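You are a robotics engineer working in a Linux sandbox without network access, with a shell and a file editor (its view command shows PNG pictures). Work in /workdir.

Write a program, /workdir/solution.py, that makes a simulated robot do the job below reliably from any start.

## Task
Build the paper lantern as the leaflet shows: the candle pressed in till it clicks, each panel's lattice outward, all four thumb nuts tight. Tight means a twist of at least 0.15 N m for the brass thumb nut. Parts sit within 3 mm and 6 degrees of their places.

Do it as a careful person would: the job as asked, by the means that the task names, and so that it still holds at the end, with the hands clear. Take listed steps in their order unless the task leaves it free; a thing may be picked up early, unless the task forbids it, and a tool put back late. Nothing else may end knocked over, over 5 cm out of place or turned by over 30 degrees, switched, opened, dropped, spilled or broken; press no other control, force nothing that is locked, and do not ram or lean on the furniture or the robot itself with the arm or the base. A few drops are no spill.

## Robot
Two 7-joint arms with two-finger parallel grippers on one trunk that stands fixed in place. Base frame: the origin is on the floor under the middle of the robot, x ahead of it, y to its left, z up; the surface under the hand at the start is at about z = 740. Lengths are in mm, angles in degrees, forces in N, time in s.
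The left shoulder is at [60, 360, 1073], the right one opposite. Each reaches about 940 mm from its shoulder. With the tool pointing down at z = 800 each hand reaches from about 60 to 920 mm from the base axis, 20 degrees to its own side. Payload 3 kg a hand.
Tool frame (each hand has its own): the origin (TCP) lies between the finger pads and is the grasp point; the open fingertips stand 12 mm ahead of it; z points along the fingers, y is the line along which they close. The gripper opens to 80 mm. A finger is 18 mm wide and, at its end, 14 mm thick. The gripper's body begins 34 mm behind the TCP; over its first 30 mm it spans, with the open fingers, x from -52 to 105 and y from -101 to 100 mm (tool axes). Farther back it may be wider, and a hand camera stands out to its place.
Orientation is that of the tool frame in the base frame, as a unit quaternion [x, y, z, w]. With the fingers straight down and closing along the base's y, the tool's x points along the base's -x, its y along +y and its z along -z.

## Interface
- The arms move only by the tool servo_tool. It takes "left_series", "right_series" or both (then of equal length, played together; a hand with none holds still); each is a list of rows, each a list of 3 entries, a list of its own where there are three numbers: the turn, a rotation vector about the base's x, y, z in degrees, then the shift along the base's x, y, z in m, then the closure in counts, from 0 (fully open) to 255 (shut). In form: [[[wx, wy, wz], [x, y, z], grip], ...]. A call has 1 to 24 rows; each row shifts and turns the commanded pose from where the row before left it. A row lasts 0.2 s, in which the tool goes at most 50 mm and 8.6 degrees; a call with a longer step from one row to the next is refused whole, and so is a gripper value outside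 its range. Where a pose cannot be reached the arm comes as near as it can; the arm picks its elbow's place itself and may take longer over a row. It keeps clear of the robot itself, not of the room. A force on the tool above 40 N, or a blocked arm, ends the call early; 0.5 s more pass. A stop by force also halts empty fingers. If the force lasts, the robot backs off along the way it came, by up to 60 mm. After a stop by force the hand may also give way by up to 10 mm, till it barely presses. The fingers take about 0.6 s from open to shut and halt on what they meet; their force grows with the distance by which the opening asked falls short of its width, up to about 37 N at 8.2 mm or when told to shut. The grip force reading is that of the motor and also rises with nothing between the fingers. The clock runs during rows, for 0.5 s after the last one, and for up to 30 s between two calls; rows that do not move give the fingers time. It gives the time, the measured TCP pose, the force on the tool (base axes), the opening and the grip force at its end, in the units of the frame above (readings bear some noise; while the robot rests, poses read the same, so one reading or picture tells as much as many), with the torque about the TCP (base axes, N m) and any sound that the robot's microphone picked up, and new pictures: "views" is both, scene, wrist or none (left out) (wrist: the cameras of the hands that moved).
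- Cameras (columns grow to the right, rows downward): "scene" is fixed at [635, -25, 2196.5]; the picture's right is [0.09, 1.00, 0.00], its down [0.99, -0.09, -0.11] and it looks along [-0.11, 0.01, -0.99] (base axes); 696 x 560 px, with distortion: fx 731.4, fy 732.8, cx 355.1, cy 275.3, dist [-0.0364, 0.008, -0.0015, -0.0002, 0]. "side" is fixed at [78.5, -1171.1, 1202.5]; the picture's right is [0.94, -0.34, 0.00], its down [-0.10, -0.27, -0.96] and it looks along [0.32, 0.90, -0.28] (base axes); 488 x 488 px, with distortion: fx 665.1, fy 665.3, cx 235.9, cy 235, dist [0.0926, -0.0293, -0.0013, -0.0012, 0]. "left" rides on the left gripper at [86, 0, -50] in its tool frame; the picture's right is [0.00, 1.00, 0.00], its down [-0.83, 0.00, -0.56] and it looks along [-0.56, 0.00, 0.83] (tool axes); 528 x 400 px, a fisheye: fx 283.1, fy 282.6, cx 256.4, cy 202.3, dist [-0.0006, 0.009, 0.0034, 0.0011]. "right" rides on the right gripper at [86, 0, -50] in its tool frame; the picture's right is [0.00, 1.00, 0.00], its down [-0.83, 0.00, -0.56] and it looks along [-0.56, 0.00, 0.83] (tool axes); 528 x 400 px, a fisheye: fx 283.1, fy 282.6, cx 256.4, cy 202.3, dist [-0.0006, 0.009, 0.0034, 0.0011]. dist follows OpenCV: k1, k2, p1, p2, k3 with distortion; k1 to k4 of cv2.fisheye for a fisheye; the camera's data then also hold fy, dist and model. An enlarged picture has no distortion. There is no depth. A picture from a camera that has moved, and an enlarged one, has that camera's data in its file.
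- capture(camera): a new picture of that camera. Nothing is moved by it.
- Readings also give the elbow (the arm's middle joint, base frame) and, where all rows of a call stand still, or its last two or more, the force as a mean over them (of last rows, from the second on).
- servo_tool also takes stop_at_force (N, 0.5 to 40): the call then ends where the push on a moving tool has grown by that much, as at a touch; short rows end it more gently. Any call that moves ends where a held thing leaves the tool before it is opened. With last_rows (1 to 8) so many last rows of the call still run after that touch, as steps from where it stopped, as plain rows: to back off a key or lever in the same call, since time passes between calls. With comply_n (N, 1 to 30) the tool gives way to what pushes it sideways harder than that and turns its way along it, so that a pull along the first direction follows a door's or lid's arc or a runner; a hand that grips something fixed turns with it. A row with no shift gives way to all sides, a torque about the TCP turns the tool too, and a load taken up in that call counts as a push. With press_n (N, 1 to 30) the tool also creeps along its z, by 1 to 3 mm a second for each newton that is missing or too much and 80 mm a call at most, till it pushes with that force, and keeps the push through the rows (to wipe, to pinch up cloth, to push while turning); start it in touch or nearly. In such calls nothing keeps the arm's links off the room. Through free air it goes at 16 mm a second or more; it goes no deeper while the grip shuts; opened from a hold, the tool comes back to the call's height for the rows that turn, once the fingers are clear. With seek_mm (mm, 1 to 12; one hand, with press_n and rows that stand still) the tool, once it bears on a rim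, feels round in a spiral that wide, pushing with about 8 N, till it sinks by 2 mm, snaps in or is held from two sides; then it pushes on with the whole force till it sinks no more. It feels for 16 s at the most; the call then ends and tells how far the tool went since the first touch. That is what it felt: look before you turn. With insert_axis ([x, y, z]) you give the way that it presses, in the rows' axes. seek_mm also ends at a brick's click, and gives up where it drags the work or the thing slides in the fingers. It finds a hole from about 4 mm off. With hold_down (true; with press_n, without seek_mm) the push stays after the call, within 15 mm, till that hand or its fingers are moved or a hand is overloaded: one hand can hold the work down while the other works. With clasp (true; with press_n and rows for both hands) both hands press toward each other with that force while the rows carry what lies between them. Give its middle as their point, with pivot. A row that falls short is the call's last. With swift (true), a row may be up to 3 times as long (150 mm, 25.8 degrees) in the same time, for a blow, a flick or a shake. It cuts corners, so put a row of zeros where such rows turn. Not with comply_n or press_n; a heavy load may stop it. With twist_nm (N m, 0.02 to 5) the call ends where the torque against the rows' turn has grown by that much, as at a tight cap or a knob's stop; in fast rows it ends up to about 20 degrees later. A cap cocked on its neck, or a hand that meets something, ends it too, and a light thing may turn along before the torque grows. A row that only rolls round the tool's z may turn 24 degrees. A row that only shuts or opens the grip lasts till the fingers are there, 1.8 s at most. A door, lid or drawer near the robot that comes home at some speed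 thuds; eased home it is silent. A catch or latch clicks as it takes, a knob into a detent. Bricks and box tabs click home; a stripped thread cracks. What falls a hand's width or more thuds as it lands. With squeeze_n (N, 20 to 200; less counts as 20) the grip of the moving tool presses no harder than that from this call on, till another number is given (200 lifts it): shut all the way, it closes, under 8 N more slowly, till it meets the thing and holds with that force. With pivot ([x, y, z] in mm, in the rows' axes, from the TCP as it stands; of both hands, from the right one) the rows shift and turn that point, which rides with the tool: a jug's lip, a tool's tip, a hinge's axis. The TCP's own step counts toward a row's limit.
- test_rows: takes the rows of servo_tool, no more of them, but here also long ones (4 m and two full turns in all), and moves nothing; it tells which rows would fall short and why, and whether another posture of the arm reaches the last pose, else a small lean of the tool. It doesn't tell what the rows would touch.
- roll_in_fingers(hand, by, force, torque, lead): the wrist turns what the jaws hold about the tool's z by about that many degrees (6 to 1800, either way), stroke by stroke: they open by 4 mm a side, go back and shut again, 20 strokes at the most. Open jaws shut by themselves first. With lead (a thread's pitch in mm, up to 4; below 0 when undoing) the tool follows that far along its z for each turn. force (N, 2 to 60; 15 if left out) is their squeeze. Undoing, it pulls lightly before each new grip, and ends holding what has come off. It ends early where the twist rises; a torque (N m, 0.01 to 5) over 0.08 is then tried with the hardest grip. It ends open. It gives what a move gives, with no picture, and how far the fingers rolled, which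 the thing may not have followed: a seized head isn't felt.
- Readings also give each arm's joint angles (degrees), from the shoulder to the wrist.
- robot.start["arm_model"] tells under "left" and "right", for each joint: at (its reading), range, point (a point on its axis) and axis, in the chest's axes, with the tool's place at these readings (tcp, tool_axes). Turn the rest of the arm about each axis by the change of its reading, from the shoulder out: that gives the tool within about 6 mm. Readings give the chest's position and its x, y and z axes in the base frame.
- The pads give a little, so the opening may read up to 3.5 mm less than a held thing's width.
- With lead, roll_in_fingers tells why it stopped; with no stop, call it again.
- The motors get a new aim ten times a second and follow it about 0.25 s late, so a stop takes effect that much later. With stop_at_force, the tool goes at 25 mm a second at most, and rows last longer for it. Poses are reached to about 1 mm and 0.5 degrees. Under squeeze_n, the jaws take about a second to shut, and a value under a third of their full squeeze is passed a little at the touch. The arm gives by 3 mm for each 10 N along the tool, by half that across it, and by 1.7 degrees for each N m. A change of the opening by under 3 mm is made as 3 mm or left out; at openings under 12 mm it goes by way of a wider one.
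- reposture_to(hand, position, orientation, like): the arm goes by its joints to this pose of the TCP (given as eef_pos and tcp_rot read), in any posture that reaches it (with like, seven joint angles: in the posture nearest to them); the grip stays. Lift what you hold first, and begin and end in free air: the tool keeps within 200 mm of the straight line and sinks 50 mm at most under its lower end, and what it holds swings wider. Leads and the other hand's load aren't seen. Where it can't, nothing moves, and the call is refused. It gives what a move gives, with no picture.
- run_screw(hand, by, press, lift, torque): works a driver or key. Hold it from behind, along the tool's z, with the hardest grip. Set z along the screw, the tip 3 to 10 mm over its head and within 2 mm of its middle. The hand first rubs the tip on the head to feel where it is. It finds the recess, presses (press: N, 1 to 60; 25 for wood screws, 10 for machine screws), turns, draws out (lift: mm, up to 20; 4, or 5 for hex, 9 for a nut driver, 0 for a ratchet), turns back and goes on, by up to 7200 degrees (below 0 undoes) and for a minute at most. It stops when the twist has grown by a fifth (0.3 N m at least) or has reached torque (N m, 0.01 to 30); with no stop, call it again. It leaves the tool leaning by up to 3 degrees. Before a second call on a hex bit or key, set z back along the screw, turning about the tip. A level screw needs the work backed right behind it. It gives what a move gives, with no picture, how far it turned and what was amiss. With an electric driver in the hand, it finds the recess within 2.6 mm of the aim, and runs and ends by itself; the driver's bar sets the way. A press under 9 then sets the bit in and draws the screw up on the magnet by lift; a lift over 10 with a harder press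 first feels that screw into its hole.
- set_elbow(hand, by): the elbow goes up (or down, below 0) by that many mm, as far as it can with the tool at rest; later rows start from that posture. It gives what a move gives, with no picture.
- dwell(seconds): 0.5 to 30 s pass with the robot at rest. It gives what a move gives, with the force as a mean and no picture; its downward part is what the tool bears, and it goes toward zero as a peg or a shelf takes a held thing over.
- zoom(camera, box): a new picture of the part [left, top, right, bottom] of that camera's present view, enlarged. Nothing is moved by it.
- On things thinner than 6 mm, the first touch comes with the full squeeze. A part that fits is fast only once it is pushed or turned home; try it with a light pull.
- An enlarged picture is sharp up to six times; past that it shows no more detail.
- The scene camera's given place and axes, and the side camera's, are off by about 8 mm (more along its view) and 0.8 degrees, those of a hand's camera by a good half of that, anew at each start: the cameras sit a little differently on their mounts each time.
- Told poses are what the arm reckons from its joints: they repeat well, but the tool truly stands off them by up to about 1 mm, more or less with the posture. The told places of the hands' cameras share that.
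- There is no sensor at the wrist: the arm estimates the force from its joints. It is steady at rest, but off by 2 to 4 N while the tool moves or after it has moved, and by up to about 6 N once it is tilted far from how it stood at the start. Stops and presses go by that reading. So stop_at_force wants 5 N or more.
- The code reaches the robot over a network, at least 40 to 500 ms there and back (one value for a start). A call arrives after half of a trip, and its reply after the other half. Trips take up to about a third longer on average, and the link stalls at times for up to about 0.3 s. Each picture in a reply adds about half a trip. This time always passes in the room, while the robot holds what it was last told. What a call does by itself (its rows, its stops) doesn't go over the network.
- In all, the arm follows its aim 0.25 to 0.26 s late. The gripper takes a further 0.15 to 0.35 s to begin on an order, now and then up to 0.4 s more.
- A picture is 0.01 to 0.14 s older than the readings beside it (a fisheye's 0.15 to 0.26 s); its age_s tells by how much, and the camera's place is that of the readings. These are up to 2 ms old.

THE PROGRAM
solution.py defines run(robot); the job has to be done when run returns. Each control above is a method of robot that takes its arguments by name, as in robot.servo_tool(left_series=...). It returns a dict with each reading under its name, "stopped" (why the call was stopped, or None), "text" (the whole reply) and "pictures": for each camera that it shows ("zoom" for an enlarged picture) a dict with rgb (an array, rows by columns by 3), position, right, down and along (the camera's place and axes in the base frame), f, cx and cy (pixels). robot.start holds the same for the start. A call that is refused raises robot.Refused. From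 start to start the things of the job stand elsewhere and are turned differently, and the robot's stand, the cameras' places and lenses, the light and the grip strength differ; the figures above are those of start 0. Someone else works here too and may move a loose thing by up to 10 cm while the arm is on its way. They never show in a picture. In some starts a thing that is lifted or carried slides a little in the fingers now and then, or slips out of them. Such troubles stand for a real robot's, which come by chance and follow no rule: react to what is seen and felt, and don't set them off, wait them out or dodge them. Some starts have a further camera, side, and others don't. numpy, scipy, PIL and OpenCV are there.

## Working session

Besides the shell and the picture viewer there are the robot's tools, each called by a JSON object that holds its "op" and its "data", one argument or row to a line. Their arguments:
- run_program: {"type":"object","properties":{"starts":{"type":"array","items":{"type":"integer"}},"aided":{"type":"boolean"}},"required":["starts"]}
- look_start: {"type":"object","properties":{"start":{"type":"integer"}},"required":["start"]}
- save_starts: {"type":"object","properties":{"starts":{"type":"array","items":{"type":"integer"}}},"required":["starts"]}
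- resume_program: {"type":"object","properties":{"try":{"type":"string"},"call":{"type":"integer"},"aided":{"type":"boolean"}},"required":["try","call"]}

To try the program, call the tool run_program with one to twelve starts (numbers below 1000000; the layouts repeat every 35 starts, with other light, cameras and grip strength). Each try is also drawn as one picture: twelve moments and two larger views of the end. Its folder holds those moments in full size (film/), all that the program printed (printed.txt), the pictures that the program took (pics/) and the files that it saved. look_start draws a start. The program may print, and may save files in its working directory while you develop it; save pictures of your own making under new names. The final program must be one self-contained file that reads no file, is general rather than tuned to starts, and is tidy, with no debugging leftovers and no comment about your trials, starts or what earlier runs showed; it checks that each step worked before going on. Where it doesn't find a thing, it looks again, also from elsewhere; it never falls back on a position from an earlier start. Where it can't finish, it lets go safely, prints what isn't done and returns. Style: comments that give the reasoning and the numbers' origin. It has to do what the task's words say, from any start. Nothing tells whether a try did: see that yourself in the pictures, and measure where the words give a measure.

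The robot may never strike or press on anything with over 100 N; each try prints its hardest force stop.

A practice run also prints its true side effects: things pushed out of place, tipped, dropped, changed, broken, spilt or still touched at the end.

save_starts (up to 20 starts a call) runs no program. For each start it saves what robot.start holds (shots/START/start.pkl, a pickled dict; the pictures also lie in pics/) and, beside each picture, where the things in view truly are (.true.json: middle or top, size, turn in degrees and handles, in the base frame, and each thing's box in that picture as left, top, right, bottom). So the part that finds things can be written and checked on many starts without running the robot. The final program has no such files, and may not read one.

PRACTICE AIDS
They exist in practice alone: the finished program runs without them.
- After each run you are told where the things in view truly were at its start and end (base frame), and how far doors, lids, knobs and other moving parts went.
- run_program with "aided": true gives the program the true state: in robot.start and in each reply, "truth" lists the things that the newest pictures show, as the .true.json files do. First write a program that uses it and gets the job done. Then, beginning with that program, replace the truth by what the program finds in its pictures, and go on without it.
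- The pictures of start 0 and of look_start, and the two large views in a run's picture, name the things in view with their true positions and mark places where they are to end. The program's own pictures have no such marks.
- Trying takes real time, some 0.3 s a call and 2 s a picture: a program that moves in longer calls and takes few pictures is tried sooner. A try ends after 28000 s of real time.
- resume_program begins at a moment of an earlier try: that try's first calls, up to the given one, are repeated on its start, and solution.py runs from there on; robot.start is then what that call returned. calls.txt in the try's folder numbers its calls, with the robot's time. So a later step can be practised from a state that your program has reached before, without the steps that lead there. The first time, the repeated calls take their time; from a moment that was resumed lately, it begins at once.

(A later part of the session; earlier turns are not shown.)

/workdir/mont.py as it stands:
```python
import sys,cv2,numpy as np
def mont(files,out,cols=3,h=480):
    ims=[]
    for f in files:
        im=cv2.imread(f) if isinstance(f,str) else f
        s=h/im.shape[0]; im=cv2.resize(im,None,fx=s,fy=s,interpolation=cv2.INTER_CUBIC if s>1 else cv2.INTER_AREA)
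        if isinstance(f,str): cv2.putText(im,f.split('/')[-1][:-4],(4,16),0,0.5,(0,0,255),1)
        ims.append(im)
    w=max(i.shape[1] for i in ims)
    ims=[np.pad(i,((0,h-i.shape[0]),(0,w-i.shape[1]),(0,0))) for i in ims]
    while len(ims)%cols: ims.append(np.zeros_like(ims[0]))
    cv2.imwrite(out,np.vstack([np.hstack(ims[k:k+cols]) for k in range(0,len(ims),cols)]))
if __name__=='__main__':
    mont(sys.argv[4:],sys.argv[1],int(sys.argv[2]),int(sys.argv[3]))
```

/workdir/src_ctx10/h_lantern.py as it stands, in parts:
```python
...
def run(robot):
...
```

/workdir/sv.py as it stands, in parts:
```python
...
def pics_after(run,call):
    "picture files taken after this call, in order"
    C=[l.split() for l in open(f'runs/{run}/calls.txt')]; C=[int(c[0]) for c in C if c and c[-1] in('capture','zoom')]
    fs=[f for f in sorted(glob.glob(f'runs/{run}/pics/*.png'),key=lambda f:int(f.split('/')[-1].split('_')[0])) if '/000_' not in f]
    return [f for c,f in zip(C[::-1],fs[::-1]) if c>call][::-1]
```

```bash
cd /workdir; cat src/h_lantern.py; cat devlayer.py
```

```text
# ---------------------------------------------------------------------------------------------
# The leaflet's steps
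# ---------------------------------------------------------------------------------------------

CANDLE_SEAT = 32.5   # the cup's floor, over the table
FRAME_SEAT = BASE_TOP + POST_LENGTH
NUT_SEAT = FRAME_SEAT + FRAME_THICKNESS
TIGHT = 0.25         # N m; the task asks for 0.15, and the pads slip from about 0.3 on


class Detour(Exception):
    """A part has been moved or turned to where it can be taken; the step begins anew."""


class Lantern(Fitter):
    def __init__(self, robot):
        super().__init__(robot)
        self.fitted = []
        self.panels_sorted = False

    def loose(self, kind):
        return [thing for thing in self.of_kind(kind) if thing not in self.fitted]

    def vacant(self, kind, places, holder):
        """Seats at those of these places in the holder that no other such part takes up."""
        seats = [Seat(place, holder) for place in places]
        return lambda arm, thing: [seat for seat in seats if all(
            distance(seat.pose, other.pose) > 30 for other in self.of_kind(kind) if other.holder is holder and other is not thing)]

    def fit_part(self, kind, places):
        """Takes a loose part to a vacant place; gives the arm, which still holds it, the part and its seat."""
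        try:
            arm, thing, seat = self.take(self.loose(kind), GRIPS[kind], self.vacant(kind, places, self.base))
        except NoWay:
            self.rearrange(self.loose(kind))
            raise Detour from None
        self.put(arm, thing, seat)
        return arm, thing, seat

    def rearrange(self, things):
        """Brings one of these parts a step nearer to where and how it can be taken for fitting."""
        kind = things[0].kind
        upright = [thing for thing in things if tilt_of(thing.pose) < 45]
        if kind == "nut" and not upright:
            self.tip_up(things[0])
        elif kind in ANY_GRIPS:
            self.move_aside(upright or things[:1])
        else:
            raise NoWay(f"no grip takes the {kind} to its place")

    def finish(self, arm, thing, seat):
        """Lets go. A picture, from here or else from another side, then has to show the part in its
        seat, well within the task's 3 mm and 6 degrees. A nut goes where its stud leans."""
        self.release(arm, thing, seat)
        for turn in (None, -60, 40):
            if turn is not None:
                self.go(arm, arm.lookout(thing.middle(), turn, 1020, 120))
            if (self.inspect(arm, thing) and distance(thing.pose, seat.pose) < (5 if thing.kind == "nut" else 2.5)
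                    and np.linalg.norm(turn_between(thing.pose, seat.pose)) < 5):
                self.fitted.append(thing)
                return
        self.miss(thing)
        raise Setback(f"the {thing.kind} is not seen in its place")

    def clear_work_spot(self, kinds, radius):
        """Moves such parts away that lie this near to it; gives one that can't be moved, if any."""
        for thing in self.things:
            if thing.kind in kinds and distance(thing.pose, self.work_spot) < radius + 20 * (thing.kind == "candle"):
                try:
                    self.move_aside([thing])
                except NoWay:
                    return thing
        return None

    def place_base(self):
        """The base is carried to where there is room to build on it."""
        stuck = []
        while not stuck or stuck[-1] is not None:
            self.work_spot = self.choose_work_spot(stuck)
            stuck.append(self.clear_work_spot(("nut", "candle"), 125))
            if stuck[-1] in stuck[:-1]:
                raise Setback("there is no room for the lantern")
        arm, *_ = self.carry([self.base], GRIPS["base"], lambda arm, thing: [Seat(self.work_spot)])
        if not self.inspect(arm, self.base):
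            self.find_again(arm, self.base)
        for arm in sorted(self.arms, key=lambda other: other is not arm):
            self.calibrate(self.use(arm))
        self.fitted.append(self.base)
        self.clear_work_spot(("nut",), 175)   # beside the finished lantern the hand would have no room

    def fit_candle(self):
        candle, = self.of_kind("candle")
        if tilt_of(candle.pose) > 45:
            arm = self.use(self.nearest_arm(candle.pose))
            # From right over its middle both ends are in sight; far away, the camera gets there
            # with the hand turned round.
            turns = (0, -90, 80) if distance(candle.pose, pose(*arm.shoulder)) < 700 else (-180, -140, -195)
            turn = self.look_over(arm, candle, wick_turn, [(turn, 985, 0) for turn in turns])
            candle.pose = candle.pose @ pose(z=CANDLE_LENGTH / 2, roll=turn) @ pose(z=-CANDLE_LENGTH / 2)
        if candle.holder is None:
            arm, _, seat = self.fit_part("candle", [pose(z=CANDLE_SEAT, yaw=yaw) for yaw in ALL_ROUND])
            self.release(arm, candle, seat)
        self.press_candle(self.use(self.nearest_arm(candle.pose)), candle)

    def press_candle(self, arm, candle):
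        """With the fingertips, which stay apart for the wick, harder each time till it clicks."""
        arm.open_to(10)
        self.go(arm, arm.lookout(candle.middle(), 0, TABLE + CANDLE_SEAT + CANDLE_LENGTH + 50))
        if not self.inspect(arm, candle):
            self.miss(candle)
            raise Setback("the candle is not seen in its cup")
        if not any(other.clicked for other in self.arms):
            top = apply(candle.pose, (0, 0, CANDLE_LENGTH))
            touch = tool(*top[:2], top[2] + 12, tool_yaw(arm.aim))
            arm.steer_to(raised(touch, 10), tolerance=1)
            for force, slow in ((18, 30), (26, 30), (34, 30), (34, 0)):
                if not arm.clicked:
                    arm.sink_to(raised(touch, -16), force, slow)
            self.rise(arm, 50)
            if not arm.clicked:
                raise Setback("the candle did not click")
        self.fitted.append(candle)

    def fit_post(self):
        places = [pose(PITCH * i, PITCH * j, BASE_TOP, np.degrees(np.arctan2(-j, -i)) - 45) for i, j in CORNERS]
        self.finish(*self.fit_part("post", places))

    def sort_out_panels(self):
        """Sees which face of each panel bears the lattice, from before the stand."""
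        panels = self.of_kind("panel")
        arm = self.use(self.nearest_arm(panels[0].holder.pose))
        self.go(arm, arm.lookout(panels[0].holder.middle(), 0, 1050, 240))
        view = arm.zoom(np.concatenate([panel.corners() for panel in panels]))
        seen = self.measure([view], panels[0].holder)
        # A view is judged with the poses that were measured in it.
        turns = [lattice_turn([view], panel, self.things) if seen else None for panel in panels]
        for panel, turn in zip(panels, turns):
            if turn is None:
                turn = self.look_over(arm, panel, lattice_turn, [(turn, 1020, 200) for turn in (-50, 50, -100)])
            panel.turn_round(turn)
        self.panels_sorted = True

    def fit_panel(self):
        if not self.panels_sorted:
            self.sort_out_panels()
        self.finish(*self.fit_part("panel", [pose(yaw=90 * k) @ pose(0, -PITCH, BASE_TOP) for k in range(4)]))

    def fit_frame(self):
        self.finish(*self.fit_part("frame", [pose(z=FRAME_SEAT, yaw=90 * k) for k in range(4)]))

    def fit_nut(self):
        """A nut that has caught its thread is never lifted again: it would pull the post out."""
        if not self.loose("nut"):
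            self.overview = self.look_around()
            self.add(Thing("nut", pose(z=TABLE)))
        nut = next((nut for nut in self.loose("nut") if nut.holder is self.base), None)
        if nut is None:
            places = [pose(PITCH * i, PITCH * j, NUT_SEAT, yaw) for i, j in CORNERS for yaw in (0, 120, 240)]
            arm, nut, seat = self.fit_part("nut", places)
            nut.sit(seat)
        else:
            arm, seat = self.use(self.nearest_arm(nut.pose)), Seat(nut.home, self.base)
            over = tool(*nut.pose[:2, 3], TABLE + NUT_SEAT + 40, arm.heading(nut.pose))
            arm.open_to(40)
            self.go(arm, over)
            arm.sink_to(raised(over, -20), 6)
        self.tighten(arm, nut)
        self.finish(arm, nut, seat)

    def tighten(self, arm, nut):
        """The nut stands some seven turns over the frame. Rolling doesn't feel a nut that is tight
        already, so the twist is measured whenever it may be."""
        yaw = tool_yaw(arm.aim)
        for turns in range(2, 16, 2):
            stopped = arm.roll(720, TIGHT)
            if "nothing" in stopped:
                self.miss(nut)
                raise Lost("the nut has left its stud")
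            self.centre_on(arm, nut, max(7 - turns, 0), yaw)
            if (stopped or turns >= 8) and self.twist(arm) > (0.1 if "torque" in stopped and turns > 4 else 0.15):
                return
        raise Setback("the nut doesn't get tight")

    def centre_on(self, arm, nut, height, yaw):
        """The hand drifts as it rolls. This brings it back over the nut, which should be about that
        high over the frame, and down to where the nut will end."""
        start = nut.place = raised(pose(*nut.place[:2, 3], NUT_SEAT), height)
        if fit([arm.zoom(nut.corners())], [(nut, (2, 2, 2, 0, 0, 0))], self.things, 5)[0] < SEEN:
            nut.place = start
        target = tool(*nut.pose[:2, 3], TABLE + NUT_SEAT + 16, yaw)
        arm.steer_to(target, tolerance=0.6)

    def twist(self, arm):
        """Turns the nut on in small steps with the hardest grip; gives the twist that it bears.
        The pads creep, so it is read right after each step; the first only takes up the play."""
        at_rest, readings = arm.mean_torque(), []
        arm.open_to(0, squeeze_n=200)
        for _ in range(9):
            arm.follow([turned(arm.aim, -4)])
            readings.append(arm.torque[2])
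        arm.open_to(self.grip.opening)
        return np.mean(readings[1:]) - at_rest

    def build(self):
        self.attempt(self.survey, lambda: self.surveyed, 3)
        self.attempt(self.make_way, lambda: self.way_made, 4)
        for kind, count, step in (("base", 1, self.place_base), ("candle", 1, self.fit_candle),
                                  ("post", 4, self.fit_post), ("panel", 4, self.fit_panel),
                                  ("frame", 1, self.fit_frame), ("nut", 4, self.fit_nut)):
            self.attempt(step, lambda: self.count(kind) == count, 4 * count + 6)

    def count(self, kind):
        return sum(thing.kind == kind for thing in self.fitted)

    def attempt(self, step, done, tries):
        for _ in range(tries):
            try:
                self.free_hands()
                step()
            except Detour:
                pass
            except (Setback, self.robot.Refused) as setback:
                print("Setback:", setback)
            if done():
                return
        raise GiveUp("a step failed again and again")

    def free_hands(self):
        """After a setback: finds what has been dropped, puts back what is held, and rises clear."""
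        for arm in self.arms:
            thing = self.load(arm)
            if thing is not None and not self.holds(arm):
                self.miss(thing)
                arm.open_to(self.grip.opening)
            elif thing is not None:
                self.rise_clear(arm)
                self.put(arm, thing, self.origin)
                self.release(arm, thing, self.origin)
            elif arm.closure == 255:
                arm.open_to(min(arm.opening + 14, 80))
            self.rise_clear(arm)
            if arm.wound_up():
                self.park(arm)
        for thing in self.missing():
            if not self.look_for(thing):
                raise GiveUp(f"the {thing.kind} that has fallen is not to be seen")

    def let_go(self, arm):
        """What is still held is lowered onto a free patch of the table and left there."""
        thing = self.load(arm)
        if thing is not None and self.holds(arm):
            self.rise_clear(arm)
            edge, low, tall = self.clearance(thing)
            reach = np.linalg.norm(GRID - arm.shoulder[:2], axis=-1)
            merit = np.min([edge, low, tall - 40, reach - 300, 750 - reach], 0)
            self.go(arm, pose(*GRID[np.unravel_index(merit.argmax(), merit.shape)] - thing.middle()[:2]) @ arm.aim)
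            arm.sink_to(raised(arm.aim, TABLE - 5 - thing.corners()[:, 2].min()), 6)
            arm.open_to(self.grip.opening)
        if thing is not None:
            thing.hand_to(None)

    def leave(self):
        for arm in self.arms:
            try:
                self.let_go(arm)
                self.rise_clear(arm)
                self.park(arm)
            except (Setback, self.robot.Refused) as setback:
                print("Setback:", setback)

    def report(self):
        missing = [f"{count - self.count(kind)} of {count} {name}" for kind, count, name in
                   (("candle", 1, "candle"), ("post", 4, "posts"), ("panel", 4, "panels"), ("frame", 1, "top frame"),
                    ("nut", 4, "thumb nuts")) if self.count(kind) < count]
        print("Not done, left to fit: " + ", ".join(missing) if missing else "The lantern is built.")


def run(robot):
    lantern = Lantern(robot)
    try:
        lantern.build()
    except (GiveUp, Setback, robot.Refused) as reason:
        print("Giving up:", reason)
    lantern.leave()
    lantern.report()
import time,traceback,functools,pickle,warnings
warnings.simplefilter('ignore')
np.set_printoptions(precision=2,suppress=True,linewidth=250)
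LOG=open('log.txt','w',buffering=1); ST=dict(calls=0,t=0,depth=0,n=0,job=None)
def log(*a): print(f"{ST['calls']:4d} {ST['t']:6.0f}"+'  '*ST['depth'],*a,file=LOG)
def pp(T):
    e=Rotation.from_matrix(T[:3,:3]).as_euler('ZYX',degrees=True)
    return '(%.1f %.1f %.1f|%.1f %.1f %.1f)'%(*T[:3,3],*e)
def sh(x):
    if isinstance(x,Seat): return 'seat'+pp(x.pose)
    if isinstance(x,Thing): return x.kind+pp(x.pose)
    if isinstance(x,Arm): return x.name
    if isinstance(x,Grip): return f'grip{pp(x.place)}c{x.cost:.1f}'
    if isinstance(x,np.ndarray): return pp(x) if x.shape==(4,4) else (str(x) if x.size<17 else '')
    if isinstance(x,tuple): return ' '.join(sh(y) for y in x)
    if isinstance(x,(float,np.floating)): return f'{x:.2f}'
    if isinstance(x,(int,str,bool,np.bool_,np.integer)) or x is None: return str(x)
    return ''
def draw(view,things):
    im=np.clip(view.rgb,0,255).astype(np.uint8)[:,:,::-1].copy()
    for t in things:
        if not len(t.edge_points): continue
        T=t.pose; P=apply(T,t.edge_points); G=t.edge_tangents@T[:3,:3].T
        e=find_edges(view,P,G,things,0.8)
        if e is None: continue
        for (u,v),w in zip(view.project(P[e[0]]),e[4]): cv2.circle(im,(int(round(u)),int(round(v))),0 if view.lens.focal[0]<500 else 1,(255,255,0) if w>0 else (255,0,255),-1)
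    return im
def traced(f,name,enter=False):
    @functools.wraps(f)
    def g(*a,**k):
        if enter: log('>',name,*[sh(x) for x in a]); ST['depth']+=1
        try: r=f(*a,**k)
        except Setback as e:
            if not getattr(e,'told',0): log('!!',name,e); e.told=1
            raise
        finally:
            if enter: ST['depth']-=1
        if not enter or r is not None: log(name,*[sh(x) for x in a if not enter],'=>',sh(r))
        return r
    return g
for c,names in ((Bench,'survey view_fingertips calibrate find_again find_anywhere look_for identify'),(Fitter,'make_way grasp put lower release move_aside tip_up look_over'),(Lantern,'place_base fit_candle press_candle fit_post fit_panel fit_frame fit_nut tighten finish')):
    for n in names.split():
        if hasattr(c,n): setattr(c,n,traced(getattr(c,n),n,True))
for c,names in ((Fitter,'plan line_up gauge_load choose_work_spot feel_for_stud'),(Arm,'sink_to reposture'),(Lantern,'twist')):
    for n in names.split(): setattr(c,n,traced(getattr(c,n),n))
for n in 'groove_turn wick_turn lattice_turn hunt'.split(): globals()[n]=traced(globals()[n],n)
_search=search
def search(views,group,others,where):
    for r in _search(views,group,others,where): log('search',sh(group[0]),f'{r:.2f}'); yield r
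_fit=fit
def fit(views,unknowns,things,span,parts=None):
    before=[u[0].pose for u in unknowns]; r=_fit(views,unknowns,things,span,parts)
    P=parts or [u[0] for u in unknowns]; tag=''
    if r[0]<.7 and r.max()<.9 or r[0]<.55 and P[0].kind!='panel' or ST.get('all'):
        tag=f"f{ST['calls']}_{ST['n']}"; ST['n']+=1; cv2.imwrite(tag+'.jpg',draw(views[-1],list({id(t):t for t in [*P,*things]}.values())))
    log('fit',len(views),' '.join(f'{p.kind}:{s:.2f}' for p,s in zip(P,r) if s>0 or p is P[0]),'|',' '.join(u[0].kind+pp(inverse(b)@u[0].pose) for u,b in list(zip(unknowns,before))[:4]),tag)
    return r
_steer=Arm.steer_to
def steer_to(s,target,point=(0,0,0),tolerance=0.35):
    c=ST['calls']; _steer(s,target,point,tolerance); log('steer',ST['calls']-c,'miss',apply(target,point)-apply(s.hand.pose,point),'lag',s.aim[:3,3]-s.hand.pose[:3,3],'q7',s.reply[s.name+'_joint angles'][6],round(s.wrist_turn(s.aim)),'stretch',round(s.stretch(s.aim)))
Arm.steer_to=steer_to
class Spy:
    def __init__(s,r): s._r=r; s.start=r.start; s.Refused=r.Refused
    def __getattr__(s,n):
        f=getattr(s._r,n)
        def g(**k):
            r=f(**k); ST['calls']+=1; ST['t']=r.get('time_s',ST['t'])
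            if n=='test_rows':
                if any('fall short' in key for key in r): log('test_rows',r['text'][:300].replace('\n',' '))
            elif n=='roll_in_fingers': h=k['hand']; log('roll',r['stopped'],r.get('fingers rolled'),r.get('strokes'),r[h+'_eef_pos'],'F',r[h+'_ft_force'],'T',r[h+'_ft_torque'],r.get('heard'))
            elif (r.get('stopped') and 'stop_at_force' not in k) or r.get('heard'): log('STOP',r.get('stopped'),'heard',r.get('heard'))
            elif r.get('stopped'): h='left' if 'left_series' in k else 'right'; log('touch',r['stopped'][:18],'' if 'changed by as much' in r['stopped'] else r['stopped'],'F',r[h+'_ft_force'],'T',r[h+'_ft_torque'],'o',r[h+'_opening'])
            if 0: h='left' if 'left_series' in k else 'right'; log('shut',r[h+'_opening'],r[h+'_finger_force'])
            return r
        return g
_init=Lantern.__init__
def init(s,r): _init(s,r); ST['job']=s
Lantern.__init__=init
_run=run
def run(robot):
    t=time.time()
    try: _run(Spy(robot))
    except Exception: log(traceback.format_exc()); print(traceback.format_exc()[-600:])
    for th in ST['job'].things: log('end',sh(th))
    for a in ST['job'].arms: log('mount',pp(inverse(MOUNT)@a.mount.pose))
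    print(f"real {time.time()-t:.0f}s cpu {time.process_time():.0f}s sim {ST['t']:.0f}s calls {ST['calls']}")

_lf=Bench.look_for
def lf(s,thing):
    dump(s,f"state{ST['calls']}.pkl"); return _lf(s,thing)
Bench.look_for=lf
def dump(s,f):
    D=dict(things=[(t.kind,t.place,t.home,s.things.index(t.holder) if t.holder in s.things else (None if t.holder is None else [a.name for a in s.arms if a.hand is t.holder][0]),t in s.fitted) for t in s.things],
      arms=[(a.mount.pose,a.balance,a.aim,a.closure,vars(a.lens)) for a in s.arms],clutter=s.clutter.astype(np.float32),heights=s.heights.astype(np.float32),table=s.table,field=s.field,work=s.work_spot,sorted=s.panels_sorted,
      grip=s.grip and (s.grip.place,s.grip.width),origin=s.origin and (s.origin.place,s.things.index(s.origin.holder) if s.origin.holder else None))
    pickle.dump(D,open(f,'wb'))
_attempt=Lantern.attempt
def attempt(s,step,done,tries):
    def st():
        if s.surveyed: dump(s,f"step{ST['calls']}.pkl"); log('joints',*[np.round(a.joints).astype(int) for a in s.arms])
        step()
    return _attempt(s,st,done,tries)
Lantern.attempt=attempt
_open=Arm.open_to
def open_to(s,w,**k):
    _open(s,w,**k)
    if w==0: log('shut',s.opening,s.reply[s.name+'_finger_force'])
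Arm.open_to=open_to
```

```bash
cd /workdir/runs/044_start80; n=$(grep -n "> fit_nut" log.txt | head -1 | cut -d: -f1); tail -n +$n log.txt | grep -v "^ *[0-9]* *[0-9]* *search" | cut -c1-210 | grep -E "roll|twist|!!|joints|> fit_nut|steer|STOP|reposture|plan|test_rows|sink_to" | head -120
```

```text
 370    731 > fit_nut 
 372    744   plan     => right nut(678.9 -392.4 740.0|7.9 0.0 0.0) grip(0.0 0.0 18.5|-165.0 0.0 -180.0)c0.1 seat(365.4 -26.4 914.0|75.0 0.0 0.0)
 376    750   plan     => right nut(679.9 -391.0 740.0|1.3 0.0 0.0) grip(0.0 0.0 18.5|-165.0 0.0 -180.0)c0.1 seat(365.4 -26.4 914.0|75.0 0.0 0.0)
 378    763     steer 1 miss [-0.14 -0.3   0.11] lag [-0.49  0.62  0.12] q7 -11.9 -19 stretch 539
 393    790       steer 6 miss [ 0.1  -0.94  0.16] lag [-0.59  0.45  0.31] q7 -47.8 -43 stretch 374
 394    792       sink_to right (366.5 -28.1 929.1|-90.0 0.0 -180.0) 6 => 9.54
 395    834     roll None 720.0 5 [366.6, -26.2, 937.2] F [0.2, 0.9, 2.2] T [0.01, -0.09, -0.11] None
 400    840     steer 4 miss [-0.01  0.18  0.  ] lag [-0.53 -0.63 -5.21] q7 118.5 -43 stretch 368
 401    859     roll the arm has no room for the strokes 0.0 3 [366.1, -27.2, 930.1] F [0.5, -0.4, 0.7] T [0.17, -0.17, -0.1] None
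 403    862     steer 1 miss [-0.23 -0.   -0.1 ] lag [-0.24 -0.36 -0.32] q7 118.9 -43 stretch 369
 420    881     twist  right => 0.00
 421    897     roll the arm has no room for the strokes 0.0 3 [366.1, -27.2, 930.1] F [0.6, -0.4, 0.7] T [0.18, -0.17, -0.1] None
 423    899     steer 1 miss [-0.22 -0.05 -0.1 ] lag [-0.25 -0.4  -0.31] q7 118.9 -43 stretch 369
 440    918     twist  right => -0.00
 441    935     roll the arm has no room for the strokes 0.0 3 [366.1, -27.2, 930.1] F [0.7, -0.4, 0.6] T [0.18, -0.16, -0.08] None
 443    937     steer 1 miss [-0.22 -0.05 -0.1 ] lag [-0.27 -0.49 -0.31] q7 118.9 -43 stretch 369
 460    956     twist  right => 0.00
 461    972     roll the arm has no room for the strokes 0.0 3 [366.2, -27.2, 930.1] F [0.7, -0.4, 0.5] T [0.18, -0.16, -0.08] None
 463    974     steer 1 miss [-0.23 -0.04 -0.1 ] lag [-0.29 -0.48 -0.31] q7 118.9 -43 stretch 369
 480    993     twist  right => 0.01
 481   1010     roll the arm has no room for the strokes 0.0 3 [366.2, -27.2, 930.1] F [0.7, -0.5, 0.5] T [0.19, -0.16, -0.08] None
 483   1012     steer 1 miss [-0.23 -0.12 -0.1 ] lag [-0.3  -0.56 -0.31] q7 118.9 -43 stretch 369
 500   1031     twist  right => -0.00
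 501   1048     roll the arm has no room for the strokes 0.0 3 [366.2, -27.2, 930.1] F [0.8, -0.4, 0.5] T [0.17, -0.13, -0.09] None
 503   1050     steer 1 miss [-0.21 -0.09 -0.1 ] lag [-0.26 -0.53 -0.31] q7 118.9 -43 stretch 369
 520   1069     twist  right => 0.01
 520   1069     !! tighten the nut doesn't get tight
```

```bash
cd /workdir/runs/044_start77; n=$(grep -n "nut has left" log.txt | head -1 | cut -d: -f1); sed -n "$((n-45)),$((n+3))p" log.txt | cut -c1-230; grep -n "!!" log.txt | cut -c1-150
```

```text
 398    653   fit 1 frame:0.93 | frame(0.3 -0.2 -0.6|0.0 -0.3 -0.6) 
 398    653   gauge_load  left frame(606.4 486.1 764.8|-5.7 -0.2 -0.5) => 0.93
 398    653   > put  left frame(606.4 486.1 764.8|-5.7 -0.2 -0.5) seat(509.8 44.1 900.0|-34.7 0.0 0.0)
 398    653     > lower  left frame(606.4 486.1 764.8|-5.7 -0.2 -0.5) seat(509.8 44.1 900.0|-34.7 0.0 0.0) 0 0 False
 400    658       fit 1 frame:0.90 base:1.00 post:0.97 post:1.00 post:0.97 panel:1.00 panel:1.00 | base(2.3 -1.8 -1.3|-0.6 0.0 0.0) post(0.9 -1.7 -1.3|0.6 0.0 0.0) post(-2.9 2.4 -1.3|-0.6 0.0 0.0) post(0.9 0.7 -1.3|0.0 -0.3 -0.0) 
 400    658       line_up  left frame(509.0 42.9 926.4|-34.8 0.1 -0.0) seat(510.7 41.4 900.0|-35.3 0.0 0.0) => True True
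 402    661       steer 2 miss [-0.14 -0.28 -0.54] lag [0.62 0.19 0.32] q7 -1.6 -6 stretch 475
 403    664       touch stopped in row 12   F [0.9, 0.3, 1.8] T [0.05, -0.29, 0.19] o 25.7
 403    664       sink_to left (546.0 92.6 911.0|145.1 -0.4 179.3) 6 => 3.75
 403    664     lower => True
 403    664   > finish  left frame(510.5 42.1 899.3|-34.8 -0.2 -0.5) seat(510.7 41.4 900.0|-35.3 0.0 0.0)
 403    664     > release  left frame(510.5 42.1 899.3|-34.8 -0.2 -0.5) seat(510.7 41.4 900.0|-35.3 0.0 0.0)
 406    668     fit 1 frame:0.94 base:0.90 post:0.97 post:0.47 post:0.85 post:0.38 candle:0.43 | base(0.2 0.4 -0.5|-0.0 0.0 0.0) frame(0.2 0.2 -0.5|0.6 0.0 0.0) 
 406    668 joints [  0 -33 -27 140 -15  71 -18] [ 11   4  18 120  -2  57  -4]
 406    668 > fit_nut 
 408    679   plan     => right nut(554.7 -297.6 740.0|6.4 0.0 0.0) grip(0.0 0.0 18.5|-165.0 0.0 -180.0)c0.1 seat(496.8 125.2 914.0|84.7 0.0 0.0)
 411    684   fit 1 nut:1.00 | nut(1.4 0.7 -0.4|0.6 0.0 0.0) 
 411    684   > grasp  right nut(556.1 -296.8 740.0|6.9 0.0 0.0) grip(0.0 0.0 18.5|-165.0 0.0 -180.0)c0.1
 413    687     steer 2 miss [-0.23 -0.6  -0.19] lag [1.33 0.23 0.27] q7 -22.8 -15 stretch 422
 415    690     shut 23.2 26.7
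 415    690   grasp => [0. 0. 1.]
 417    692   fit 1 nut:0.94 | nut(1.4 0.5 -1.1|0.0 0.0 0.0) 
 417    692   gauge_load  right nut(557.9 -297.1 763.3|7.3 -0.0 -0.1) => 0.94
 417    692   > put  right nut(557.9 -297.1 763.3|7.3 -0.0 -0.1) seat(496.8 125.2 914.0|84.7 0.0 0.0)
 417    692     > lower  right nut(557.9 -297.1 763.3|7.3 -0.0 -0.1) seat(496.8 125.2 914.0|84.7 0.0 0.0) 0 0 False
 422    704       fit 2 nut:0.97 post:0.97 frame:0.90 | base(-1.1 0.1 -1.1|0.3 0.0 0.0) post(-0.0 -1.7 -1.1|0.7 -0.1 0.0) frame(-0.3 -0.8 -1.1|0.2 0.0 0.0) nut(0.1 0.0 -0.1|0.0 0.0 -0.0) 
 422    704       fit 2 stud:0.64 | stud(0.4 0.3 0.0|-0.0 0.0 0.0) f422_13
 422    704       line_up  right nut(496.4 124.2 929.3|84.8 -0.0 0.2) seat(495.5 125.8 914.0|85.0 0.0 0.0) => True True
 428    710       steer 6 miss [-0.24 -0.47 -0.27] lag [0.67 0.26 0.09] q7 -49.7 -52 stretch 570
 429    712       touch stopped in row 6 (  F [0.4, 1.8, 0.9] T [-0.29, -0.05, -0.04] o 23.2
 429    712       sink_to right (496.2 122.7 929.2|-80.0 0.0 180.0) 6 => 11.87
 431    714       touch stopped in row 5 (  F [0.7, 1.5, 0.0] T [-0.2, 0.03, -0.07] o 23.2
 431    714       sink_to right (496.2 122.7 929.2|-80.0 0.0 180.0) 6 => 11.57
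 433    717       touch stopped in row 5 (  F [0.5, 0.7, -0.5] T [-0.15, -0.07, -0.02] o 23.2
 433    717       sink_to right (496.2 122.7 929.2|-80.0 0.0 180.0) 6 => 11.67
 435    720       touch stopped in row 5 (  F [0.8, 0.4, 0.1] T [-0.08, -0.09, 0.03] o 23.2
 435    720       sink_to right (496.2 122.7 929.2|-80.0 0.0 180.0) 6 => 11.77
 437    723       touch stopped in row 5 (  F [0.6, 0.7, 0.3] T [-0.13, -0.02, -0.04] o 23.2
 437    723       sink_to right (496.2 122.7 929.2|-80.0 0.0 180.0) 6 => 11.57
 439    726       touch stopped in row 5 (  F [0.9, 0.9, 0.1] T [-0.11, -0.05, -0.08] o 23.2
 439    726       sink_to right (496.2 122.7 929.2|-80.0 0.0 180.0) 6 => 11.87
 439    726       feel_for_stud  right  6.87 => 6.87
 439    726     lower => True
 439    726   > tighten  right nut(495.5 125.8 914.0|85.0 0.0 0.0)
 440    746     roll the grip shut on nothing 160.0 2 [496.7, 124.4, 938.3] F [-0.1, 0.8, 0.6] T [-0.04, -0.11, -0.17] None
 440    746     !! tighten the nut has left its stud
 441    748 > look_for  nut(495.5 125.8 0.0|0.0 0.0 0.0)
 448    762   fit 3 nut:0.06 base:0.95 post:0.80 post:0.68 post:0.40 post:0.37 panel:0.02 panel:0.85 frame:0.88 candle:0.20 | base(-0.7 0.9 -0.6|0.6 0.0 0.0) nut(0.5 1.1 -0.6|0.6 0.0 0.0) f448_14
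 448    762   hunt   nut(474.4 14.9 813.1|152.5 -8.5 -14.4) (0.0 0.0 0.0|0.0 0.0 0.0)  True => 0.39
330: 264    444     !! look_over the views don't tell which way round the panel is
345: 272    459     !! look_over the views don't tell which way round the panel is
521: 440    746     !! tighten the nut has left its stud
713: 650   1595   !! plan no grip takes the nut to its place
715: 650   1595     !! plan no grip takes the nut to its place
717: 650   1595       !! plan no grip takes the nut to its place
718: 650   1595       !! plan no grip takes the nut to its place
721: 650   1595   !! plan no grip takes the nut to its place
723: 650   1595     !! plan no grip takes the nut to its place
725: 650   1595       !! plan no grip takes the nut to its place
726: 650   1595       !! plan no grip takes the nut to its place
729: 650   1595   !! plan no grip takes the nut to its place
731: 650   1595     !! plan no grip takes the nut to its place
733: 650   1595       !! plan no grip takes the nut to its place
734: 650   1595       !! plan no grip takes the nut to its place
737: 650   1595   !! plan no grip takes the nut to its place
739: 650   1595     !! plan no grip takes the nut to its place
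741: 650   1595       !! plan no grip takes the nut to its place
742: 650   1595       !! plan no grip takes the nut to its place
745: 650   1595   !! plan no grip takes the nut to its place
747: 650   1595     !! plan no grip takes the nut to its place
749: 650   1595       !! plan no grip takes the nut to its place
750: 650   1595       !! plan no grip takes the nut to its place
753: 650   1595   !! plan no grip takes the nut to its place
755: 650   1595     !! plan no grip takes the nut to its place
757: 650   1595       !! plan no grip takes the nut to its place
758: 650   1595       !! plan no grip takes the nut to its place
761: 650   1595   !! plan no grip takes the nut to its place
763: 650   1595     !! plan no grip takes the nut to its place
765: 650   1595       !! plan no grip takes the nut to its place
766: 650   1595       !! plan no grip takes the nut to its place
769: 650   1595   !! plan no grip takes the nut to its place
771: 650   1595     !! plan no grip takes the nut to its place
773: 650   1595       !! plan no grip takes the nut to its place
774: 650   1595       !! plan no grip takes the nut to its place
777: 650   1595   !! plan no grip takes the nut to its place
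779: 650   1595     !! plan no grip takes the nut to its place
781: 650   1595       !! plan no grip takes the nut to its place
782: 650   1595       !! plan no grip takes the nut to its place
785: 650   1595   !! plan no grip takes the nut to its place
787: 650   1595     !! plan no grip takes the nut to its place
789: 650   1595       !! plan no grip takes the nut to its place
790: 650   1595       !! plan no grip takes the nut to its place
793: 650   1595   !! plan no grip takes the nut to its place
795: 650   1595     !! plan no grip takes the nut to its place
797: 650   1595       !! plan no grip takes the nut to its place
798: 650   1595       !! plan no grip takes the nut to its place
801: 650   1595   !! plan no grip takes the nut to its place
803: 650   1595     !! plan no grip takes the nut to its place
805: 650   1595       !! plan no grip takes the nut to its place
806: 650   1595       !! plan no grip takes the nut to its place
809: 650   1595   !! plan no grip takes the nut to its place
811: 650   1595     !! plan no grip takes the nut to its place
813: 650   1595       !! plan no grip takes the nut to its place
814: 650   1595       !! plan no grip takes the nut to its place
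817: 650   1595   !! plan no grip takes the nut to its place
819: 650   1595     !! plan no grip takes the nut to its place
821: 650   1595       !! plan no grip takes the nut to its place
822: 650   1595       !! plan no grip takes the nut to its place
825: 650   1595   !! plan no grip takes the nut to its place
827: 650   1595     !! plan no grip takes the nut to its place
829: 650   1595       !! plan no grip takes the nut to its place
830: 650   1595       !! plan no grip takes the nut to its place
833: 650   1595   !! plan no grip takes the nut to its place
835: 650   1595     !! plan no grip takes the nut to its place
837: 650   1595       !! plan no grip takes the nut to its place
838: 650   1595       !! plan no grip takes the nut to its place
841: 650   1595   !! plan no grip takes the nut to its place
843: 650   1595     !! plan no grip takes the nut to its place
845: 650   1595       !! plan no grip takes the nut to its place
846: 650   1595       !! plan no grip takes the nut to its place
849: 650   1595   !! plan no grip takes the nut to its place
851: 650   1595     !! plan no grip takes the nut to its place
853: 650   1595       !! plan no grip takes the nut to its place
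854: 650   1595       !! plan no grip takes the nut to its place
```

```bash
cd /workdir/runs/044_start77; ls | head -80; cat printed.txt | head -20; ls pics | sed -n '1,400p' | awk 'NR>=1' | tail -70 | head -40
```

```text
calls.txt
f102_1.jpg
f139_2.jpg
f139_3.jpg
f14_0.jpg
f165_4.jpg
f165_5.jpg
f207_6.jpg
f207_7.jpg
f207_8.jpg
f207_9.jpg
f246_10.jpg
f246_11.jpg
f249_12.jpg
f422_13.jpg
f448_14.jpg
f454_15.jpg
f454_16.jpg
f454_17.jpg
f454_18.jpg
f454_19.jpg
f454_20.jpg
f461_21.jpg
f461_22.jpg
f461_23.jpg
f461_24.jpg
f461_25.jpg
f461_26.jpg
f470_27.jpg
f476_28.jpg
f476_29.jpg
f476_30.jpg
f476_31.jpg
f476_32.jpg
f476_33.jpg
f482_34.jpg
f482_35.jpg
f482_36.jpg
film
film.png
log.txt
pics
printed.txt
solution.py
state441.pkl
step117.pkl
step154.pkl
step179.pkl
step228.pkl
step255.pkl
step264.pkl
step272.pkl
step303.pkl
step331.pkl
step362.pkl
step387.pkl
step406.pkl
step42.pkl
step482.pkl
step541.pkl
step597.pkl
step650.pkl
step87.pkl
Setback: the views don't tell which way round the panel is
Setback: the views don't tell which way round the panel is
Setback: the nut has left its stud
Setback: no grip takes the nut to its place
Setback: no grip takes the nut to its place
Setback: no grip takes the nut to its place
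Setback: no grip takes the nut to its place
Setback: no grip takes the nut to its place
Setback: no grip takes the nut to its place
Setback: no grip takes the nut to its place
Setback: no grip takes the nut to its place
Setback: no grip takes the nut to its place
Setback: no grip takes the nut to its place
Setback: no grip takes the nut to its place
Setback: no grip takes the nut to its place
Setback: no grip takes the nut to its place
Setback: no grip takes the nut to its place
Setback: no grip takes the nut to its place
Setback: no grip takes the nut to its place
Setback: no grip takes the nut to its place
516_left.json
516_left.png
518_left.json
518_left.png
521_zoom.json
521_zoom.png
523_zoom.json
523_zoom.png
525_zoom.json
525_zoom.png
527_zoom.json
527_zoom.png
529_zoom.json
529_zoom.png
531_zoom.json
531_zoom.png
538_zoom.json
538_zoom.png
543_zoom.json
543_zoom.png
546_zoom.json
546_zoom.png
548_zoom.json
548_zoom.png
553_zoom.json
553_zoom.png
559_zoom.json
559_zoom.png
564_zoom.json
564_zoom.png
569_zoom.json
569_zoom.png
592_zoom.json
592_zoom.png
598_zoom.json
598_zoom.png
606_zoom.json
606_zoom.png
610_zoom.json
610_zoom.png
```

```bash
cd /workdir; cat sv.py x_resume.py
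```

```text
# offline survey replay helper
from tw import *
import tw,sys,os,re,time
np.set_printoptions(precision=2,suppress=True,linewidth=220)
def pp(T): return '(%.1f %.1f %.1f|%.2f %.2f %.2f)'%(*T[:3,3],*Rotation.from_matrix(T[:3,:3]).as_euler('xyz',degrees=True))
def replay(run,cls=None):
    i=int(run.split('start')[1]); fs=[f for f in sorted(glob.glob(f'runs/{run}/pics/*.png'),key=lambda f:int(f.split('/')[-1].split('_')[0])) if '/000_' not in f][:18]
    if run.startswith('027'): fs[4],fs[5]=fs[5],fs[4]; fs[10],fs[11]=fs[11],fs[10]
    class R: start=pickle.load(open(f'shots/{i%35}/start.pkl','rb'))
    b=(cls or Bench)(R); b.out=[]; b.go=lambda *a:None; b.find_again=lambda a,t: b.out.append('AGAIN '+t.kind)
    def nowhere(t): raise Setback('no '+t.kind)
    b.find_anywhere=nowhere
    if int(run[:3])<30: b.look_around=lambda: [b.arms[k//2].look() for k in range(4)]
    for a in b.arms:
        a.look=lambda a=a: a.view(loadpic(fs.pop(0))); a.zoom=lambda *x,a=a: a.view(loadpic(fs.pop(0))); a.open_to=lambda w,a=a: setattr(a,'opening',w+.1)
    return b
def load_state(f,cls=None,robot=None):
    D=pickle.load(open(f,'rb'))
    class R: start=pickle.load(open('shots/0/start.pkl','rb'))
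    b=(cls or Lantern)(robot or R); T=[]
    for k,p,h,ho,fi in D['things']:
        t=Thing(k,p); t.home=h; T.append(t)
    for t,(k,p,h,ho,fi) in zip(T,D['things']):
        t.holder=None if ho is None else (T[ho] if isinstance(ho,int) else [a.hand for a in b.arms if a.name==ho][0])
        if fi: b.fitted.append(t)
    b.things=T; b.base=b.of_kind('base')[0]
    for a,(m,bal,aim,cl,lens) in zip(b.arms,D['arms']):
        a.mount.pose=m; a.balance=bal; a.aim=aim; a.hand.pose=aim; a.closure=cl; a.opening=80*(1-cl/255); a.lens=Lens.__new__(Lens); vars(a.lens).update(lens)
    b.clutter,b.table,b.field,b.work_spot,b.panels_sorted=D['clutter'].astype(float),D['table'],D['field'],D['work'],D['sorted']; b.calibrated=b.surveyed=True
    h=np.zeros(GRID.shape[:2]); np.maximum.at(h,cell_at(b.clutter),b.clutter[:,2]-740); b.raise_clutter(D['heights']>0 if 'heights' in D else ndimage.binary_opening(ndimage.maximum_filter(h,3)>0,np.ones((10,10))))
    return b
def pics_after(run,call):
    "picture files taken after this call, in order"
    C=[l.split() for l in open(f'runs/{run}/calls.txt')]; C=[int(c[0]) for c in C if c and c[-1] in('capture','zoom')]
    fs=[f for f in sorted(glob.glob(f'runs/{run}/pics/*.png'),key=lambda f:int(f.split('/')[-1].split('_')[0])) if '/000_' not in f]
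    return [f for c,f in zip(C[::-1],fs[::-1]) if c>call][::-1]
def load_state(f,robot):
    D=pickle.load(open(f,'rb')); b=Lantern(robot); T=[]
    for k,p,h,ho,fi in D['things']:
        t=Thing(k,p); t.home=h; T.append(t)
    for t,(k,p,h,ho,fi) in zip(T,D['things']):
        t.holder=None if ho is None else (T[ho] if isinstance(ho,int) else [a.hand for a in b.arms if a.name==ho][0])
        if fi: b.fitted.append(t)
    b.things=T; b.base=b.of_kind('base')[0]
    for a,(m,bal,aim,cl,lens) in zip(b.arms,D['arms']):
        a.mount.pose=m; a.balance=bal; a.closure=cl; a.lens=Lens.__new__(Lens); vars(a.lens).update(lens)
    b.clutter,b.table,b.field,b.work_spot,b.panels_sorted=D['clutter'].astype(float),D['table'],D['field'],D['work'],D['sorted']; b.calibrated=b.surveyed=True
    h=np.zeros(GRID.shape[:2]); np.maximum.at(h,cell_at(b.clutter),b.clutter[:,2]-740); b.raise_clutter(D['heights']>0 if 'heights' in D else ndimage.binary_opening(ndimage.maximum_filter(h,3)>0,np.ones((10,10))))
    return b
def truth(robot,cam,name):
    T=robot.capture(camera=cam)['truth']
    if isinstance(T,dict): T=sum(T.values(),[])
    return [t for t in T if name in t['name']]
```

```bash
cd /workdir; python3 - <<'E'
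from sv import *
fs=pics_after('044_start77',417)[:3]; print(fs)
import subprocess
subprocess.run(['python3','mont.py','m.png','3','520',*fs[:2],'runs/044_start77/f422_13.jpg'])
E
sed -n 1,3p runs/044_start77/calls.txt; sed -n 418,442p runs/044_start77/calls.txt; grep "end post\|end base\|end frame\|mount" runs/044_start77/log.txt
```

```text
['runs/044_start77/pics/465_zoom.png', 'runs/044_start77/pics/467_zoom.png', 'runs/044_start77/pics/491_left.png']
1 2.8 s servo_tool
2 4.9 s servo_tool
3 5.0 s capture
418 697.0 s servo_tool
419 700.2 s servo_tool
420 700.2 s zoom
421 703.5 s servo_tool
422 703.5 s zoom
423 705.0 s servo_tool
424 706.0 s servo_tool
425 706.9 s servo_tool
426 707.9 s servo_tool
427 708.9 s servo_tool
428 709.8 s servo_tool
429 711.7 s servo_tool
430 712.9 s servo_tool
431 714.5 s servo_tool
432 715.7 s servo_tool
433 717.3 s servo_tool
434 718.5 s servo_tool
435 720.1 s servo_tool
436 721.2 s servo_tool
437 722.9 s servo_tool
438 724.0 s servo_tool
439 725.7 s servo_tool
440 746.5 s roll_in_fingers
441 747.9 s servo_tool
442 752.9 s servo_tool
 651   1629 end base(511.3 42.3 740.0|-35.3 0.0 0.0)
 651   1629 end post stand(788.4 -124.4 740.0|24.1 0.0 0.0)
 651   1629 end post(426.7 27.8 770.0|-33.9 0.0 0.0)
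 651   1629 end post(594.9 56.6 770.0|144.7 0.0 0.0)
 651   1629 end post(497.5 126.8 770.0|-124.8 0.0 0.0)
 651   1629 end post(525.7 -41.4 770.0|56.4 0.0 0.0)
 651   1629 end frame(511.1 42.3 900.0|-35.8 0.0 0.0)
 651   1629 mount (2.6 -8.0 3.8|0.3 0.1 -0.1)
 651   1629 mount (4.0 2.1 -2.2|-0.8 0.2 -0.3)
```

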